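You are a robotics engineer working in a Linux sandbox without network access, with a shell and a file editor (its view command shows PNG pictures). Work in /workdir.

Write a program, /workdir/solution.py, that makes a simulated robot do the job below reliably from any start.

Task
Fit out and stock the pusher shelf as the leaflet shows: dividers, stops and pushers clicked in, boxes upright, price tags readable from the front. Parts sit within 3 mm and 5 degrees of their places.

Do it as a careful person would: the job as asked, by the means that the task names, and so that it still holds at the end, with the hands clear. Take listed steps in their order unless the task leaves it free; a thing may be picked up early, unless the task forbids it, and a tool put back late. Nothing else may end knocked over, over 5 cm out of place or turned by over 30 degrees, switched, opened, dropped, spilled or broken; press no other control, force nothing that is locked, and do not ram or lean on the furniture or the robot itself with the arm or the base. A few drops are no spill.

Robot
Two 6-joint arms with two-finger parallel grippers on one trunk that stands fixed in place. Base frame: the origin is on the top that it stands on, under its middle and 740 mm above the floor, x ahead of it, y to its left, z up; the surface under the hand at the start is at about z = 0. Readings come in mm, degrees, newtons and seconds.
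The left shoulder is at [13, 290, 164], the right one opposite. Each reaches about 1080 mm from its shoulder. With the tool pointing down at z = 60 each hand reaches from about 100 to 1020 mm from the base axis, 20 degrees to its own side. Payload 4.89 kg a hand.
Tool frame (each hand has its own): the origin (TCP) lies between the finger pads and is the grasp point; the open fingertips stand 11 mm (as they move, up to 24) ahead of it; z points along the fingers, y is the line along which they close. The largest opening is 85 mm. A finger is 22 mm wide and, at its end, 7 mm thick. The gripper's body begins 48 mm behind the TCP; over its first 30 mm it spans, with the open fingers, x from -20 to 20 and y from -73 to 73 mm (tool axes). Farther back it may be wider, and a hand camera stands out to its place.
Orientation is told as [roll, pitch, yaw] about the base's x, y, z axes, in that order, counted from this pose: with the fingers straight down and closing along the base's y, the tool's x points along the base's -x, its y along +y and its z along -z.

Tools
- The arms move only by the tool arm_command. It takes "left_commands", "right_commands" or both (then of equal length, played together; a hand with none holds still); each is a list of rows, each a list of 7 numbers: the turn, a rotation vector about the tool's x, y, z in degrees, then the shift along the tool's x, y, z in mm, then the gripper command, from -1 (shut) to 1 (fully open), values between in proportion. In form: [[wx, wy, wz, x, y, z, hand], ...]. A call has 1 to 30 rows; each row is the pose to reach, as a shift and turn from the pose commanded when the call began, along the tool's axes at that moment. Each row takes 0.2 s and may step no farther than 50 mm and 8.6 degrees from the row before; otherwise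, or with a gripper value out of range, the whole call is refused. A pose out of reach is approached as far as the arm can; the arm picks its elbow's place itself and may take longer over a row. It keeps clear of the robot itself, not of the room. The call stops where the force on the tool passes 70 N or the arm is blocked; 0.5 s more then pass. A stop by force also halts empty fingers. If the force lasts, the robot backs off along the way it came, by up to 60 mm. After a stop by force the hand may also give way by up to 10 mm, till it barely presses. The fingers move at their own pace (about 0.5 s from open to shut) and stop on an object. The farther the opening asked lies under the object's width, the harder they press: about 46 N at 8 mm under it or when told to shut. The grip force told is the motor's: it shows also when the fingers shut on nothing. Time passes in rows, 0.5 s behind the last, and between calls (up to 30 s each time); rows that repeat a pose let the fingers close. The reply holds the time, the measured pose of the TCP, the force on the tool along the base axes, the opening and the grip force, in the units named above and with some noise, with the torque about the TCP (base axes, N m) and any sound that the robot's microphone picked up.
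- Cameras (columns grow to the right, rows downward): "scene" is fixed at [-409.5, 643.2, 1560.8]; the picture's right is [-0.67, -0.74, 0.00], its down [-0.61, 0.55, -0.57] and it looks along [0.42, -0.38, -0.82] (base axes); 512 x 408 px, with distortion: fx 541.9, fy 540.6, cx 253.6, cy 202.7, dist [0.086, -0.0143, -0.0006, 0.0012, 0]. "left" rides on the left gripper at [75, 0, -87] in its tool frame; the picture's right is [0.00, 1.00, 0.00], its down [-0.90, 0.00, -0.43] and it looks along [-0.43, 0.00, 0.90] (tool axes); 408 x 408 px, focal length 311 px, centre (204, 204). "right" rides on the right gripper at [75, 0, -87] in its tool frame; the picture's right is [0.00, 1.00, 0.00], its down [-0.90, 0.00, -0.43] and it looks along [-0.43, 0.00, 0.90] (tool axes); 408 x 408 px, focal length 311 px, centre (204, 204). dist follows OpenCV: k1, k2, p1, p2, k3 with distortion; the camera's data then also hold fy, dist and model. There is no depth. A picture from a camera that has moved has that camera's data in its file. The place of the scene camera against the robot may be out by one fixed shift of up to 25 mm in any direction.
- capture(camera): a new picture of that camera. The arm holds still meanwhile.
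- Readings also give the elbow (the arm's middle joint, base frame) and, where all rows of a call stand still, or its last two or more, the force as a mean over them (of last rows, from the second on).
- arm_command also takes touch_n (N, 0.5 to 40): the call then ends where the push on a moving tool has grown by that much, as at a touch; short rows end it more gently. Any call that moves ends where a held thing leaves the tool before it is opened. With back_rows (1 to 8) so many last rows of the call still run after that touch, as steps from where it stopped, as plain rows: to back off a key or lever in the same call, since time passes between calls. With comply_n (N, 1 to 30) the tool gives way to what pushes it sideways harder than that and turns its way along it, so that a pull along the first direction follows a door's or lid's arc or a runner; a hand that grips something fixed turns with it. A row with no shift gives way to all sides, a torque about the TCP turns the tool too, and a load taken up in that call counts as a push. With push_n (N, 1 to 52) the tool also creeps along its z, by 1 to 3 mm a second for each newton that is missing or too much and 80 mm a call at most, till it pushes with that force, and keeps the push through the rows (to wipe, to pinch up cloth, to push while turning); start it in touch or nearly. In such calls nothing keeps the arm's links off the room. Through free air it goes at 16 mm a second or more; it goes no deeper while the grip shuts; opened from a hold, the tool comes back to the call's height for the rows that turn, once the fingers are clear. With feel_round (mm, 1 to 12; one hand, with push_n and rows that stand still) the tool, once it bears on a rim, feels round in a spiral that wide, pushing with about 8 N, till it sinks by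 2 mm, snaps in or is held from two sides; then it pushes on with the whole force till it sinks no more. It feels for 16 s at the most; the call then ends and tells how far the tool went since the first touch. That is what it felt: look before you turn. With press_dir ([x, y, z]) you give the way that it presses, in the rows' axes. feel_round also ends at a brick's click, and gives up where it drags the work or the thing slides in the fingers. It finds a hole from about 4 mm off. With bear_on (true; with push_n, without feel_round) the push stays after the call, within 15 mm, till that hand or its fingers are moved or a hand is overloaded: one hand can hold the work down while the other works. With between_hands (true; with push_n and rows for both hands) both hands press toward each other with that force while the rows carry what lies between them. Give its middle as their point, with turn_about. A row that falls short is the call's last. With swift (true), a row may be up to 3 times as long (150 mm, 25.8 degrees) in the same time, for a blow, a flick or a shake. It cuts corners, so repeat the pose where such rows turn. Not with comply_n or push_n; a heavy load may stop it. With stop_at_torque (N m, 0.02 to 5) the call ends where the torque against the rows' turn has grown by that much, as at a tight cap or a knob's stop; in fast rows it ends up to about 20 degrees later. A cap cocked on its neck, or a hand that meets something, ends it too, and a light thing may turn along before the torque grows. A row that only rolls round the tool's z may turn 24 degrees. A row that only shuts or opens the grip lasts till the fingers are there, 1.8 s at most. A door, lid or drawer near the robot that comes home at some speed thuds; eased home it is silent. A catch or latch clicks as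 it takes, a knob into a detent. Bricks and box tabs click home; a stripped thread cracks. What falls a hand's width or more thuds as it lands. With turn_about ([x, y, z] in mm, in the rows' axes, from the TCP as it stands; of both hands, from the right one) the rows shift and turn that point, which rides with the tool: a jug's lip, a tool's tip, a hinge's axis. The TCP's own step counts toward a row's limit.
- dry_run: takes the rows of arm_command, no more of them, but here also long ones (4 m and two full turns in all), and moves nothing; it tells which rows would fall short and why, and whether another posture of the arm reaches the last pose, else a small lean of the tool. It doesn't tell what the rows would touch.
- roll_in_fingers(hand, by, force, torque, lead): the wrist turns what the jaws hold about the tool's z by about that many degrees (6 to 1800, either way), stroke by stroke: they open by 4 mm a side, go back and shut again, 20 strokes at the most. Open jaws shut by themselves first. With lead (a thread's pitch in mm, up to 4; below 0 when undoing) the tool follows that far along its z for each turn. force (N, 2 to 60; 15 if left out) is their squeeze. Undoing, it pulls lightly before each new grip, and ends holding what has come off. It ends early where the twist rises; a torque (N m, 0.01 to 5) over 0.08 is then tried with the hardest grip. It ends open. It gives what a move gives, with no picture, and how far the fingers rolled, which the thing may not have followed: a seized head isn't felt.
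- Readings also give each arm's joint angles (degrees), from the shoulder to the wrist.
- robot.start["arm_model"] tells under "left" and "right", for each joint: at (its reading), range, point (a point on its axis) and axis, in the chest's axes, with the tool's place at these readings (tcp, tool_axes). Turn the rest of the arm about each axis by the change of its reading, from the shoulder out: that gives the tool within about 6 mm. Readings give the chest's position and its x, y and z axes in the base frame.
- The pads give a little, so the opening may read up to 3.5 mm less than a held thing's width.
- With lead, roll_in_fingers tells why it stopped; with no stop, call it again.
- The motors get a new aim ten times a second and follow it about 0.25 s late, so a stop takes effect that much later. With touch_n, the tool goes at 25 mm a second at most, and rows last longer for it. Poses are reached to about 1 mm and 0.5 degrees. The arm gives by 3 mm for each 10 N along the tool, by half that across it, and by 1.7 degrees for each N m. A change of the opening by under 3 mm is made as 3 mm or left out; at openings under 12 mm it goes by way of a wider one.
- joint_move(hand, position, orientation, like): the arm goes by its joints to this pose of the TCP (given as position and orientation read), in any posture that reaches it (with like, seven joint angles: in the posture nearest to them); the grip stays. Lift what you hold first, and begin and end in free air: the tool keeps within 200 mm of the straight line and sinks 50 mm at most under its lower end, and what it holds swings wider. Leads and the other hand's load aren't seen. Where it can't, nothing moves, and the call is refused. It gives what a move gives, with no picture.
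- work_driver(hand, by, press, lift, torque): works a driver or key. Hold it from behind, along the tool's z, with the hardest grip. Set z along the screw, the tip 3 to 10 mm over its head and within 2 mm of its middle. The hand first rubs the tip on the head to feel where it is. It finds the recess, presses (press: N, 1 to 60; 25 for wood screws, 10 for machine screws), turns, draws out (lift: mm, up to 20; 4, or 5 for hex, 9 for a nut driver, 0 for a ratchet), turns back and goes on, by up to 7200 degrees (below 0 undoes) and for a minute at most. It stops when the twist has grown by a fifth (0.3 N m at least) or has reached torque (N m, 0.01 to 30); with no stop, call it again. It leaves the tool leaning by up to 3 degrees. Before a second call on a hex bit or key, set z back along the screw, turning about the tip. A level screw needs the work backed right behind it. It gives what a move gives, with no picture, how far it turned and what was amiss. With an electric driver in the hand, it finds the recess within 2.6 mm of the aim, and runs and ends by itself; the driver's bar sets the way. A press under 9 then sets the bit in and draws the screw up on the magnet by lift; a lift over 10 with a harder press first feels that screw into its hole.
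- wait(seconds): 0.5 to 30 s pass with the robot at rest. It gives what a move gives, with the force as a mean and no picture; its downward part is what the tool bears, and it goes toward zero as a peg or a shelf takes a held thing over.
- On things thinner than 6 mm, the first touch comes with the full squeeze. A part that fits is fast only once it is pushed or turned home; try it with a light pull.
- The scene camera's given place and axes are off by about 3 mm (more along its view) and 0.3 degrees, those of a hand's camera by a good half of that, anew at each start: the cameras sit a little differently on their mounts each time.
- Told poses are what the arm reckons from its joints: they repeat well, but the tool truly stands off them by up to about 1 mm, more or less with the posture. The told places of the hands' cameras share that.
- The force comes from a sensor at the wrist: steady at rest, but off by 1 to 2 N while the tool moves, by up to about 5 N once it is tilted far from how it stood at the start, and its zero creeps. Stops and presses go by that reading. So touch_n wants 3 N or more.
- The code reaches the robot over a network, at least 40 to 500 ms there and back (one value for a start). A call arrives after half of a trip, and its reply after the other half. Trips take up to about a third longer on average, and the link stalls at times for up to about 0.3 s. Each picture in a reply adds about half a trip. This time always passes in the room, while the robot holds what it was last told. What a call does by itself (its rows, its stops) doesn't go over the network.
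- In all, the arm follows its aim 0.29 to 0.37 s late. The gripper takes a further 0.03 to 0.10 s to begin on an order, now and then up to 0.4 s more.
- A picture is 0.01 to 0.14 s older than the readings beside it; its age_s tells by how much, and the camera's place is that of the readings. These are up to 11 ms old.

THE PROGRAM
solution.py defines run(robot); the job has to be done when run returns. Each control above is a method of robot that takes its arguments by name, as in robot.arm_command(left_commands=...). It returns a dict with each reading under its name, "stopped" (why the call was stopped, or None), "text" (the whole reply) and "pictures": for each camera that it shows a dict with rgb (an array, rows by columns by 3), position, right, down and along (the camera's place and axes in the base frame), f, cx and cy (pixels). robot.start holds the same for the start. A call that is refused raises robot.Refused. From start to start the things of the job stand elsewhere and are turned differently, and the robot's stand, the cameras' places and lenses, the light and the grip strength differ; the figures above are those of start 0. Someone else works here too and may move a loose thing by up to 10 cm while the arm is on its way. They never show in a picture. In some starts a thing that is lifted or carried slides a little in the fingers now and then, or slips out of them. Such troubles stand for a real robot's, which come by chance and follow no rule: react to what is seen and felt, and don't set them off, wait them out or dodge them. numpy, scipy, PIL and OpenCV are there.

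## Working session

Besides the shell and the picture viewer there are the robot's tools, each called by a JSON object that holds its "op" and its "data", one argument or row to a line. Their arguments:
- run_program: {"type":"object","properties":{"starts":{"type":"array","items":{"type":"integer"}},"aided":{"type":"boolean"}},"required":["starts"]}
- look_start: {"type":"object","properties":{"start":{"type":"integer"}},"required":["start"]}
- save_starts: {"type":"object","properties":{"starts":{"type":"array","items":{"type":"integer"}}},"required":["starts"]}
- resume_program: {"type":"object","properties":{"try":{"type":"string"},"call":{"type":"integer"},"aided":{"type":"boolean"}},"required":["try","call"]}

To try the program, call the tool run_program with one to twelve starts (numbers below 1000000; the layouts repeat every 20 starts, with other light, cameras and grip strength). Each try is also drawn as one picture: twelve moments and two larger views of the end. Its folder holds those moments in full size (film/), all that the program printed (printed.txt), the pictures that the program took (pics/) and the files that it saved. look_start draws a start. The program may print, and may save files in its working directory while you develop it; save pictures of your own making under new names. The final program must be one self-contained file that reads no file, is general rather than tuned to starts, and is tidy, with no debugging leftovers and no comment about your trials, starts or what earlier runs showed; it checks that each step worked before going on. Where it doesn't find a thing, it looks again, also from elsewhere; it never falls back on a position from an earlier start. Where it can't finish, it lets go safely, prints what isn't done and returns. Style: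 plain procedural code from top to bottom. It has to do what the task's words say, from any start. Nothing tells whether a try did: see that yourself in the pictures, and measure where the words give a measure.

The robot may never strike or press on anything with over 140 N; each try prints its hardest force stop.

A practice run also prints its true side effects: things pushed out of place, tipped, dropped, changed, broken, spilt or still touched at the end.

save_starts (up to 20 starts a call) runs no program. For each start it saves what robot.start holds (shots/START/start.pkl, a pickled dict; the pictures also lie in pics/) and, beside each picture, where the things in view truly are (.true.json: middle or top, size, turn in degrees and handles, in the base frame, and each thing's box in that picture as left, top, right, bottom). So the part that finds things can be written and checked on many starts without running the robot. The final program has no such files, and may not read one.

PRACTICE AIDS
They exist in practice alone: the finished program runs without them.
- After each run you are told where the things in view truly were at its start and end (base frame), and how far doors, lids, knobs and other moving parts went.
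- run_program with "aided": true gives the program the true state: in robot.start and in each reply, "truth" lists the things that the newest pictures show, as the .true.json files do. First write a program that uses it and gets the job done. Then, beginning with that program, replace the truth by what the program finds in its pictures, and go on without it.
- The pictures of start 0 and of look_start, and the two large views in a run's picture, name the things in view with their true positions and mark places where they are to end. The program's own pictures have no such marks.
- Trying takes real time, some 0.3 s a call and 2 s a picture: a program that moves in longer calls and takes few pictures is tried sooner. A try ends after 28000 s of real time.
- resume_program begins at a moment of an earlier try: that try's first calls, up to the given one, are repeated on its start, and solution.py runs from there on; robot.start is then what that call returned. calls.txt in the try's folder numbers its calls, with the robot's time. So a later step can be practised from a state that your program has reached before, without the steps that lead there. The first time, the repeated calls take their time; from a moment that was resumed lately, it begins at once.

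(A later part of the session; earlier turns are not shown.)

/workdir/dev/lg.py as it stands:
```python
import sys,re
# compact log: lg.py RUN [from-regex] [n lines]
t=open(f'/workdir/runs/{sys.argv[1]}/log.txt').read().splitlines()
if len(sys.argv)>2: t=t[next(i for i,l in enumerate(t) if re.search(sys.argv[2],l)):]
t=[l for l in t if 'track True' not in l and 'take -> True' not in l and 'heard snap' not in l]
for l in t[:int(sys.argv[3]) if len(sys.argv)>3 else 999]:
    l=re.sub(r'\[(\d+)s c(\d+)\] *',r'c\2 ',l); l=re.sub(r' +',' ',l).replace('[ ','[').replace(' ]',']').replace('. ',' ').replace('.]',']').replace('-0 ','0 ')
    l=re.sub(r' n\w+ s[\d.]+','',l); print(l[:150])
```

```bash
cd /workdir; python3 dev/lg.py 026_start62 | sed -n 18,36p | cut -c1-170; sed -n 156,174p runs/026_start62/moves.txt | cut -c1-330; python3 dev/lg.py 026_start62 | grep -E "box" | cut -c1-150; tail -3 runs/026_start62/log.txt
```

```text
c137 take left>shelf white divider (129.4,252.8,27.0) yaw -103.3 tilt 0 w3 open15 tilt 15->15 tip[-2.6 0 34.3] way1 cost 1.4
c150 lower 11.3 [1.6, -0.7, -1.2]
 stopped: stopped in row 10 (left hand): it sank and bears again, or is held from two sides; the commanded pose is now the measured one
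c151 click True [-1.6 0.5 6.3] [-0.4 -0.3 -0] [-0.7, 0.3, -0.2]
c153 FILL tag red (-91, 72.0, -6.0) real 588
c157 take right>shelf red tag (322.9,-391.8,8.0) yaw 24.5 tilt 0 w52 open64 tilt 8->8 tip[-0.1 0 10] way1 cost 1.9
 stopped: stopped in row 4 (right hand): the arm was blocked; the commanded pose is now the measured one
c161 take -> False 85.1 0.1
c164 take right>shelf red tag (323.3,-391.2,8.0) yaw 24.7 tilt 0 w52 open64 tilt 8->8 tip[-0.1 0 10] way1 cost 1.9
 stopped: stopped in row 4 (right hand): the arm was blocked; the commanded pose is now the measured one
c173 take -> False 64.0 0.0
c179 take left>shelf red tag (323.5,-391.4,8.0) yaw 24.5 tilt 0 w52 open64 tilt 0->0 tip[0 0 8.5] way1 cost 3.9
c193 lower 0.1 [0.3, -0.7, -0.2]
c197 sits True red tag 1 [-0.1 0.8 0] [0 0 0] 
c197 FILL tag blue (-91, 0.0, -6.0) real 710
c201 take right>shelf blue tag (244.3,-153.7,8.0) yaw 142.5 tilt 0 w30 open42 tilt 8->8 tip[0 -0.1 10] way1 cost 2.6
c215 lower 0.3 [0.2, 0.6, -0.8]
c219 sits True blue tag 1 [-0.3 -0.2 0] [0 0 0.1] 
c219 FILL tag green (-91, -72.0, -6.0) real 768
156 dry_run every row is in reach
157 257.4 right 15 [-1.34, 7.47, 20.66, -90.17, -300.51, 460.58, 1.0] {} -> [325.5, -389.8, 185.1] [0.2, 7.5, 24.7] F [-0.2, 0.1, -0.7] T [-0.02, -0.02, 0.03] o 85.1 0.0 None 
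158 capture 
159 258.9 right 4 [0.08, -0.0, 0.12, -14.56, -0.65, 115.07, 1.0] {} -> [325.4, -391.2, 114.9] [0.3, 7.8, 24.7] F [-0.3, -0.3, -0.7] T [0.03, -0.05, 0.03] o 85.1 0.1 None stopped in row 4 (right hand): the arm was blocked; the commanded pose is now the measured one
160 260.1 right 3 [0.27, -0.3, 0.23, 10.1, 0.71, -70.0, 1.0] {} -> [324.9, -390.7, 185.1] [-0.1, 7.4, 24.6] F [0.5, 0.2, -1.5] T [-0.03, 0.08, 0.0] o 85.1 0.1 None 
161 261.1 right 1 [0.0, 0.0, -0.0, 0.0, 0.0, 0.0, 1.0] {} -> [325.1, -390.8, 185.1] [-0.1, 7.5, 24.6] F [0.5, 0.2, -1.3] T [-0.04, 0.07, 0.01] o 85.1 0.1 None 
162 dry_run every row is in reach
163 266.4 right 21 [-0.0, 0.06, 125.93, -0.22, 0.17, -0.31, 1.0] {} -> [325.1, -391.0, 185.6] [-6.3, -4.0, -101.5] F [0.0, 0.1, -0.8] T [-0.01, 0.01, 0.02] o 85.1 0.1 None 
164 268.8 right 9 [-0.21, -0.14, 53.81, 0.32, 0.01, -0.1, 1.0] {} -> [324.8, -390.9, 185.5] [-0.1, -7.4, -155.2] F [0.1, -0.3, -0.7] T [0.04, 0.02, 0.01] o 85.1 0.1 None 
165 capture 
166 270.5 right 4 [-0.04, -0.05, 0.06, 15.34, -0.01, 115.17, 1.0] {} -> [325.0, -390.7, 69.4] [0.0, -7.4, -155.2] F [-0.1, 0.1, -0.1] T [-0.01, -0.01, 0.04] o 85.1 0.0 None 
167 capture 
168 271.7 right 1 [-0.0, -0.0, 0.0, 0.0, 0.0, 0.0, 0.51] {} -> [324.9, -390.6, 69.4] [0.0, -7.4, -155.2] F [0.1, -0.1, 0.0] T [0.01, 0.0, 0.04] o 64.0 0.2 None 
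169 272.5 right 1 [0.04, -0.07, 0.34, 0.33, 0.24, -0.02, 0.51] {} -> [326.1, -391.0, 69.4] [0.0, -7.4, -155.7] F [0.3, 0.3, -0.7] T [-0.04, 0.05, 0.03] o 64.0 0.1 None 
170 274.5 right 4 [-0.01, -0.05, -0.06, 4.78, -0.29, 38.47, 0.51] {'touch_n': 7} -> [324.8, -390.6, 42.4] [0.0, -7.4, -155.7] F [-0.1, 0.4, -0.2] T [-0.07, -0.02, 0.04] o 64.0 0.1 None stopped in row 4 (right hand): the arm was blocked; the commanded pose is now the measured one
171 275.8 right 3 [-0.02, -0.1, -0.12, -2.96, 0.32, -26.82, 0.51] {} -> [325.9, -390.9, 69.7] [0.0, -7.4, -155.7] F [0.5, 0.1, -1.8] T [-0.03, 0.1, 0.0] o 64.0 0.0 None 
172 277.4 right 5 [-0.04, -0.05, -0.31, -15.32, -0.47, -115.07, 0.51] {} -> [325.3, -390.4, 185.8] [0.0, -7.4, -155.2] F [0.2, -0.5, -2.2] T [0.05, 0.06, 0.0] o 64.0 0.2 None 
173 278.4 right 1 [0.0, -0.0, 0.0, 0.0, 0.0, 0.0, 0.51] {} -> [325.4, -390.4, 185.9] [0.0, -7.4, -155.2] F [0.3, -0.3, -1.9] T [0.04, 0.08, 0.01] o 64.0 0.0 None 
174 dry_run every row is in reach
c324 FILL box red (-27, 72.0, 0) real 1070
c328 take right>shelf red box (295.9,-249.3,45.0) yaw 6.6 tilt 0 w30 open42 tilt 0->0 tip[0 0 55.5] way1 cost 0.7
c346 sits True red box 1 [-1.9 -0.7 0] [0 0 -0.3] 
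c346 FILL box green (-27, -72.0, 0) real 1132
c348 take right>shelf green box (401.7,-150.1,45.0) yaw 129.6 tilt 0 w30 open42 tilt 0->0 tip[0 0 55.5] way1 cost 0.7
c366 sits True green box 1 [0.5 -0.1 0] [0 0 0] 
c366 FILL box blue (-27, 0.0, 0) real 1183
c369 take right>shelf blue box (479.6,-256.0,45.0) yaw -28.0 tilt 0 w30 open42 tilt 0->0 tip[0 0 55.5] way1 cost 0.7
c387 sits True blue box 1 [-0.2 0.8 0] [0 0 -0.1] 
c387 FILL box red (6, 72.0, 0) real 1225
c389 take right>shelf red box (475.2,-128.5,45.0) yaw -161.4 tilt 0 w56 open68 tilt 15->15 tip[-0.3 0 59] way1 cost 1.4
c408 sits True red box 1 [-1.1 0 0] [0 0 0.2] 
c408 FILL box green (6, -72.0, 0) real 1279
c411 take right>shelf green box (307.2,-146.4,45.0) yaw 5.1 tilt 0 w56 open68 tilt 0->0 tip[0 0 55.5] way1 cost 1.5
c429 sits True green box 1 [0.2 0.1 0] [0 0 -0.5] 
c429 FILL box blue (6, 0.0, 0) real 1329
c433 take left>shelf blue box (165.9,-296.1,45.0) yaw 11.2 tilt 0 w56 open68 tilt 0->0 tip[0 0 83] way1 cost 5.8
c451 sits True blue box 1 [0.6 1 0] [0 0 0.3] 
c460 sits True red box 3 [-1.6 -0.5 0] [0 0 -0.3] 
c460 sits True green box 3 [0.1 -0.4 0] [0 0 0.1] 
c460 sits True blue box 3 [0 0.8 0] [0 0 -0.1] 
c460 sits True red box 3 [-1.3 0.3 0] [0 0 0] 
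c460 sits True green box 3 [0.4 0.1 0] [0 0 -0.6] 
c460 sits True blue box 3 [0.5 1 0] [0 0 0.2] 
c526 sits True red box 3 [-1.5 -0.7 0] [0 0 -0.2] 
c526 sits True green box 3 [0.1 -0.4 0] [0 0 -0.1] 
c526 sits True blue box 3 [0.1 0.7 0] [0 0 -0.2] 
c526 sits True red box 3 [-1.2 0.3 0] [0 0 0.1] 
c526 sits True green box 3 [0.5 0 0] [0 0 -0.6] 
c526 sits True blue box 3 [0.7 1 0] [0 0 0.2] 
[841s c526]     sits True green box 3 [0.5 0.  0. ] [ 0.   0.  -0.6] 
[841s c526]     sits True blue box 3 [0.7 1.  0. ] [0.  0.  0.2] 
[855s c529] END real 1677 cpu 75
```

```bash
cd /workdir; python3 dev/lg.py 026_start67 | sed -n 18,75p | cut -c1-170
```

```text
c169 hand_over True
c174 lower 1.5 [0.1, -0.3, 1.0]
c175 click True [0.2 -0.4 -1.1] [-0.1 0.1 -0] [-10.7, -6.5, 45.1]
c177 FILL tag red (-91, 72.0, -6.0) real 763
c180 take right>table red tag (182.2,-493.7,8.0) yaw -10.3 tilt 0 w52 open64 tilt 30->30 tip[-2.3 0 7.1] way1 cost 5.3
c189 put_on_table [540 -540 0]
 heard thud
 stopped: stopped in row 7 (right hand): the held thing left the tool; the commanded pose is now the measured one
c192 find_lost [('tag', 4)]
c208 search 3 5 1s ['red tag (274.3,-562.2,8.0) yaw 45.4 tilt 0 ']
c210 take right>hand red tag (274.3,-562.2,8.0) yaw -134.6 tilt 180 w52 open64 tilt 15->83 tip[-0.3 0 12] way1 cost 6.3
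c229 has_slid 0 [0 0 0] [0 0 0] 0 0.0 False 4 
c237 hand_over True
 heard thud
 stopped: stopped in row 4 (left hand): the held thing left the tool; the commanded pose is now the measured one
c241 find_lost [('tag', 4)]
c257 search 5 5 1s ['red tag (61.5,-167.8,15.0) yaw -105.1 tilt 90 ']
c262 take right>hand red tag (61.5,-167.8,15.0) yaw -105.1 tilt 90 w52 open64 tilt 15->52 tip[4.3 0 12.2] way1 cost 2.8
c279 has_slid 0 [0.1 0 -1.8] [0 2.1 0] 37 1.0 True 6 
c287 hand_over True
c292 lower 1.9 [0.5, 0.3, 0.8]
c296 sits True red tag 1 [-0.5 -0.7 0] [0 0 0.2] 
c296 FILL tag blue (-91, 0.0, -6.0) real 1163
c299 take left>shelf blue tag (160.6,-252.0,8.0) yaw 13.5 tilt 0 w30 open42 tilt 0->0 tip[0 0 8.5] way1 cost 4.0
c313 lower 0.3 [0.3, 0.0, 1.3]
c317 sits True blue tag 1 [-0.2 -0.3 0] [0 0 1] 
c317 FILL tag green (-91, -72.0, -6.0) real 1212
c319 take left>shelf green tag (237.8,-429.7,8.0) yaw -4.8 tilt 0 w52 open64 tilt 0->0 tip[0 0 8.5] way1 cost 5.8
c333 lower 0.2 [0.6, -0.7, 1.2]
c337 sits True green tag 1 [0 0.7 0] [0 0 0] 
c337 FILL stop orange (-46, 72.0, -6.0) real 1254
c340 take left>shelf orange stop (291.7,389.0,18.0) yaw 92.5 tilt 0 w4 open16 tilt 8->8 tip[0 2 10.1] way1 cost 1.2
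c354 lower 1.6 [0.4, -0.7, 0.8]
c355 click True [-0.1 0.8 0] [0.5 0 -0] [-6.8, 6.6, 46.4]
c357 FILL stop orange (-46, 0.0, -6.0) real 1309
c360 take left>hand orange stop (498.1,284.6,5.6) yaw -118.5 tilt 101 w46 open58 tilt 4->52 tip[4.3 0 11.2] way1 cost 2.7
c375 has_slid 6.5 [-0.7 0 -6.5] [0 0 0] 21 0.64 True 7 
c383 hand_over False
c383 put_on_table None
c388 lower -0.7 [-0.2, -0.3, 2.8]
c390 find_lost [('stop', 5)]
c408 search 8 5 2s ['orange stop (428.4,350.4,5.6) yaw -0.3 tilt 101 ']
c411 take left>hand orange stop (428.4,350.4,5.6) yaw -0.3 tilt 101 w46 open58 tilt 4->52 tip[4.3 0 11.2] way1 cost 2.7
c426 has_slid 5.3 [-0.8 0 -5.2] [0 0.1 -0] 20 0.77 True 9 
c434 hand_over False
c434 put_on_table None
c439 lower -0.5 [0.8, -0.2, 0.0]
c441 find_lost [('stop', 5)]
c459 search 10 5 2s ['orange stop (428.2,350.2,5.6) yaw -0.4 tilt 101 ']
c461 take left>hand orange stop (428.2,350.2,5.6) yaw -0.4 tilt 101 w46 open58 tilt 4->52 tip[4.3 0 11.2] way1 cost 2.7
c477 has_slid 5.4 [-1.3 0 -0.1] [0 5.4 0] 53 0.98 True 11 
c485 hand_over True
c490 lower 1.7 [-0.4, -0.8, 0.5]
c491 click True [0.3 0.2 -0] [-0.1 0 0.1] [-10.0, -8.9, 46.2]
c493 FILL stop orange (-46, -72.0, -6.0) real 1854
c495 take right>hand orange stop (201.9,310.2,5.6) yaw -83.6 tilt 101 w46 open58 tilt 4->52 tip[4.3 0 11.2] way1 cost 5.2
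c511 has_slid 0 [-0.2 0 -1.6] [0 0.3 -0] 49 0.92 True 12 
c520 hand_over True
```

```bash
cd /workdir; cat dev/sh.py; sed -n 370,388p runs/026_start67/moves.txt | cut -c1-280; grep -h has_slid runs/02[56]*/log.txt | cut -c1-120; python3 dev/sh.py 026_start67 7 9 11
```

```text
exec(open('/workdir/dev/lib.py').read())
def load(f):
    W,*e=pickle.load(open(f,'rb')); world.clear(); world.update(W)
    world.setdefault('far edge',674)
    for t in world['things']+[x for x in e if isinstance(x,dict) and 'kind' in x]:
        if 'place' not in t: t['place']=t.get('placed') and (1,)
    for x in e:
        for v in (x if isinstance(x,list) else [x]):
            if isinstance(v,dict) and 'rgb' in v: read_colours(v)
    return e
def things_of(e):
    h,v=e[:2]
    if len(e)>2: return [e[2]]
    return [{**world['held'][h],'pose':tool_in(v)@inv(world['held'][h]['grip'])}]
if __name__=='__main__' and sys.argv[0].endswith('sh.py'):
    ims=[];ls=[]
    for n in sys.argv[2:]:
        d=sys.argv[1]
        if ':' in n: d,n=n.split(':')
        e=load(glob.glob(f'/workdir/runs/{d}/{int(n):03d}_*.pkl')[0])
        if isinstance(e[0],dict): v,T=e[1][-1],world['things']+[e[0]]
        else: v,T=e[1],things_of(e)
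        ims.append(draw(v,[])); ls.append(draw(v,T,True))
    n=min(len(ims),4); out=[]
    for k in range(0,len(ims),n): out+=ims[k:k+n]+[ims[0]*0]*(n-len(ims[k:k+n]))+ls[k:k+n]+[ims[0]*0]*(n-len(ims[k:k+n]))
    montage(out,n,'/workdir/view/a.png')
370 dry_run every row is in reach
371 692.4 left 9 [0.66, -49.2, 1.45, -215.02, -136.23, 7.25, -0.15] {} -> [281.1, 167.5, 186.1] [-0.3, -52.7, -119.9] F [1.8, -0.2, 0.0] T [-0.03, 0.17, -0.23] o 46.1 42.1 None 
372 dry_run every row is in reach
373 697.2 right 18 [36.41, -47.68, -96.48, -345.58, 96.03, 396.37, 1.0] {} -> [224.9, 68.3, 250.9] [-52.4, -0.1, 149.9] F [0.4, -0.2, -1.0] T [0.16, -0.17, 0.09] o 85.1 0.0 None 
374 capture 
375 capture 
376 699.2 right 1 [-0.0, 0.0, -0.0, 0.0, 0.0, 0.0, -0.57] {} -> [225.0, 68.3, 250.7] [-52.4, -0.2, 149.9] F [0.1, -0.3, -0.9] T [0.16, -0.19, 0.07] o 17.9 0.0 None 
377 700.3 right 1 [0.1, -0.03, -0.01, -0.43, -1.22, 6.85, -0.57] {} -> [227.7, 74.3, 247.5] [-52.4, -0.2, 149.9] F [0.2, -0.2, -1.0] T [0.16, -0.2, 0.06] o 17.9 0.0 None 
378 705.1 right 4 [0.06, -0.01, -0.02, 0.01, -0.1, 99.89, -0.57] {'touch_n': 7} -> [266.9, 143.1, 186.1] [-52.4, -0.2, 149.9] F [0.3, -0.6, -1.1] T [0.2, -0.19, 0.11] o 17.9 0.0 None 
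379 706.3 right 1 [0.0, -0.0, 0.0, -0.0, 0.0, -0.0, -1.0] {} -> [267.0, 143.2, 186.4] [-52.5, -0.2, 149.8] F [0.5, 0.5, 0.4] T [0.02, -0.2, -0.13] o 16.0 46.4 None 
380 708.0 right 1 [0.0, -0.0, -0.0, -0.0, 0.0, 0.0, -0.57] {} -> [267.1, 143.1, 186.4] [-52.5, -0.2, 150.3] F [0.3, -0.5, -1.0] T [0.18, -0.18, 0.1] o 17.6 0.0 None 
381 709.9 right 5 [0.04, 0.12, 0.07, 0.04, -0.18, -100.3, -0.57] {} -> [227.6, 73.9, 248.0] [-52.5, -0.2, 149.8] F [0.7, -0.1, -0.8] T [0.13, -0.12, 0.1] o 17.6 0.1 None 
382 dry_run every row is in reach
383 714.8 right 18 [-36.47, 47.72, 96.42, 2.51, -94.56, -531.98, -0.57] {} -> [47.9, -243.5, 646.2] [0.0, -0.1, 45.2] F [-0.2, -0.6, -0.3] T [0.1, -0.03, 0.0] o 17.6 0.1 None 
384 dry_run every row is in reach
385 720.5 left 21 [-54.57, 31.36, -110.04, 143.27, 29.21, -176.92, -0.15] {} -> [420.0, 350.2, 178.7] [-0.1, 0.3, 0.2] F [0.4, -0.5, -0.3] T [0.06, 0.03, -0.02] o 46.1 42.3 None 
386 722.2 left 4 [-0.05, -0.15, 0.12, -0.33, 0.02, 121.72, -0.15] {} -> [420.0, 350.3, 57.5] [0.1, 0.0, 0.1] F [0.4, 0.1, 0.2] T [-0.05, 0.04, -0.03] o 46.1 42.8 None 
387 723.9 left 3 [0.05, -0.0, 0.07, -0.01, -0.16, 21.14, -0.15] {'touch_n': 4} -> [419.7, 350.3, 36.4] [0.0, 0.0, 0.1] F [0.7, 0.2, 0.1] T [-0.02, 0.08, -0.03] o 46.1 42.8 None 
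388 725.7 left 5 [0.0, -0.0, 0.07, -0.16, -0.14, 10.59, -0.15] {'touch_n': 4} -> [420.0, 350.3, 26.5] [0.1, -0.1, -0.4] F [-0.2, -0.3, 2.8] T [0.04, -0.01, -0.01] o 46.1 41.3 None 
[485s c280]     has_slid False [ 1.1  0.  -1.4] [ 0.  -1.1 -0. ] 54 0.96 True 2 
[348s c208]     has_slid False [-0.9 -5.9  0. ] [0.  0.  0.2] 30 0.31 False 4 
[271s c157]     has_slid False [-0.5  0.1  0. ] [ 0.   0.  -0.4] 82 0.85 True 2 
[592s c344]     has_slid False [-3.5  0.  -0.2] [-0.  -9.3 -0. ] 24 0.46 False 4 
[689s c381]     has_slid False [-5.5  0.   1.7] [-0.  -6.1 -0. ] 24 0.51 False 6 
[756s c413]     has_slid False [ 1.1 -0.  -2.2] [-0.  -0.5  0. ] 12 0.35 False 7 
[817s c445]     has_slid False [-3.9  0.   1.9] [-0.  -8.9  0. ] 29 0.55 False 8 
[1022s c578]     has_slid False [1.5 0.  0.5] [-0.   0.3 -0. ] 57 0.97 True 20 
[249s c152]     has_slid False [-0.8 -0.2 -0. ] [ 0.  -0.  -0.3] 88 0.85 True 2 
[582s c352]     has_slid False [ 0.1 -0.  -2.3] [-0.  -0.1  0. ] 21 1.0 True 3 
[637s c334]     has_slid False [ 0. -0.  0.] [-0. -0. -0.] 0 0.0 False 5 
[706s c369]     has_slid True [3.6 0.  2.5] [-0.   2.5 -0. ] 29 0.83 True 6 
[773s c398]     has_slid False [-0.  0.  0.] [-0. -0.  0.] 0 0.0 False 7 
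[281s c179]     has_slid True [-1.2  5.4  0. ] [ 0.  -0.   3.8] 70 0.96 True 3 
[324s c207]     has_slid True [-1.   5.9  0. ] [0.  0.  4.4] 68 0.96 True 4 
[374s c236]     has_slid False [-0.8  0.8  0. ] [-0.   0.  -0.4] 70 0.74 True 5 
[757s c476]     has_slid False [  1.2   0.  -11. ] [ 0.  -0.4 -0. ] 22 0.59 False 7 
[445s c257]     has_slid False [-0.9 -0.  -1. ] [-0.   0.2  0. ] 20 0.83 True 2 
[523s c296]     has_slid False [-1.2  0.  -0. ] [ 0.   0.2 -0. ] 8 0.67 False 3 
[749s c518]     has_slid 4.2 [ 0.1  0.  -4.2] [ 0.  -3.6 -0. ] 21 0.81 True 2 
[995s c673]     has_slid 0 [-0. -0.  0.] [ 0.  0. -0.] 0 0.0 False 5 
[506s c300]     has_slid 0 [0.5 0.  1.5] [ 0.   0.4 -0. ] 36 1.0 True 2 
[331s c187]     has_slid 0 [-1.6  2.1 -0. ] [0.  0.  1.9] 67 0.91 True 3 
[306s c190]     has_slid 0 [ 1.9 -0.7 -0. ] [0.  0.  0.2] 101 0.92 True 4 
[438s c265]     has_slid 0 [-0.5 -1.3 -0. ] [ 0.  -0.  -0.2] 74 0.96 True 7 
[679s c407]     has_slid 0 [ 2.3  0.  -1.6] [ 0.  -0.4 -0. ] 20 1.0 True 8 
[1082s c643]     has_slid 0 [-0.6  0.   0.9] [0.  0.1 0. ] 92 0.84 True 10 
[740s c537]     has_slid 0 [-0.  0. -0.] [ 0. -0. -0.] 0 0.0 False 3 
[991s c697]     has_slid 0 [ 0.  0. -0.] [0. 0. 0.] 0 0.0 False 5 
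[234s c134]     has_slid 0 [-0.8  1.1 -0. ] [-0.  -0.  -0.1] 95 1.0 True 2 
[308s c171]     has_slid 5.9 [0.  5.9 0. ] [ 0.   0.  -3.8] 118 0.73 True 3 
[872s c475]     has_slid 0 [ 1.7  0.  -0.3] [ 0.  -1.5  0. ] 49 0.64 True 2 
[305s c160]     has_slid 0 [-0.5 -0.5 -0. ] [-0.   0.   0.3] 86 0.91 True 2 
[419s c229]     has_slid 0 [ 0. -0.  0.] [-0.  0.  0.] 0 0.0 False 4 
[523s c279]     has_slid 0 [ 0.1  0.  -1.8] [0.  2.1 0. ] 37 1.0 True 6 
[697s c375]     has_slid 6.5 [-0.7  0.  -6.5] [0. 0. 0.] 21 0.64 True 7 
[808s c426]     has_slid 5.3 [-0.8 -0.  -5.2] [ 0.   0.1 -0. ] 20 0.77 True 9 
[909s c477]     has_slid 5.4 [-1.3  0.  -0.1] [0.  5.4 0. ] 53 0.98 True 11 
[989s c511]     has_slid 0 [-0.2 -0.  -1.6] [-0.   0.3 -0. ] 49 0.92 True 12 
[245s c153]     has_slid 0 [-0.3  0.5 -0. ] [-0.   0.   0.2] 64 0.96 True 2 
[594s c363]     has_slid 0 [ 0.8  0.  -9.9] [ 0.  -0.3 -0. ] 21 0.58 False 5 
```

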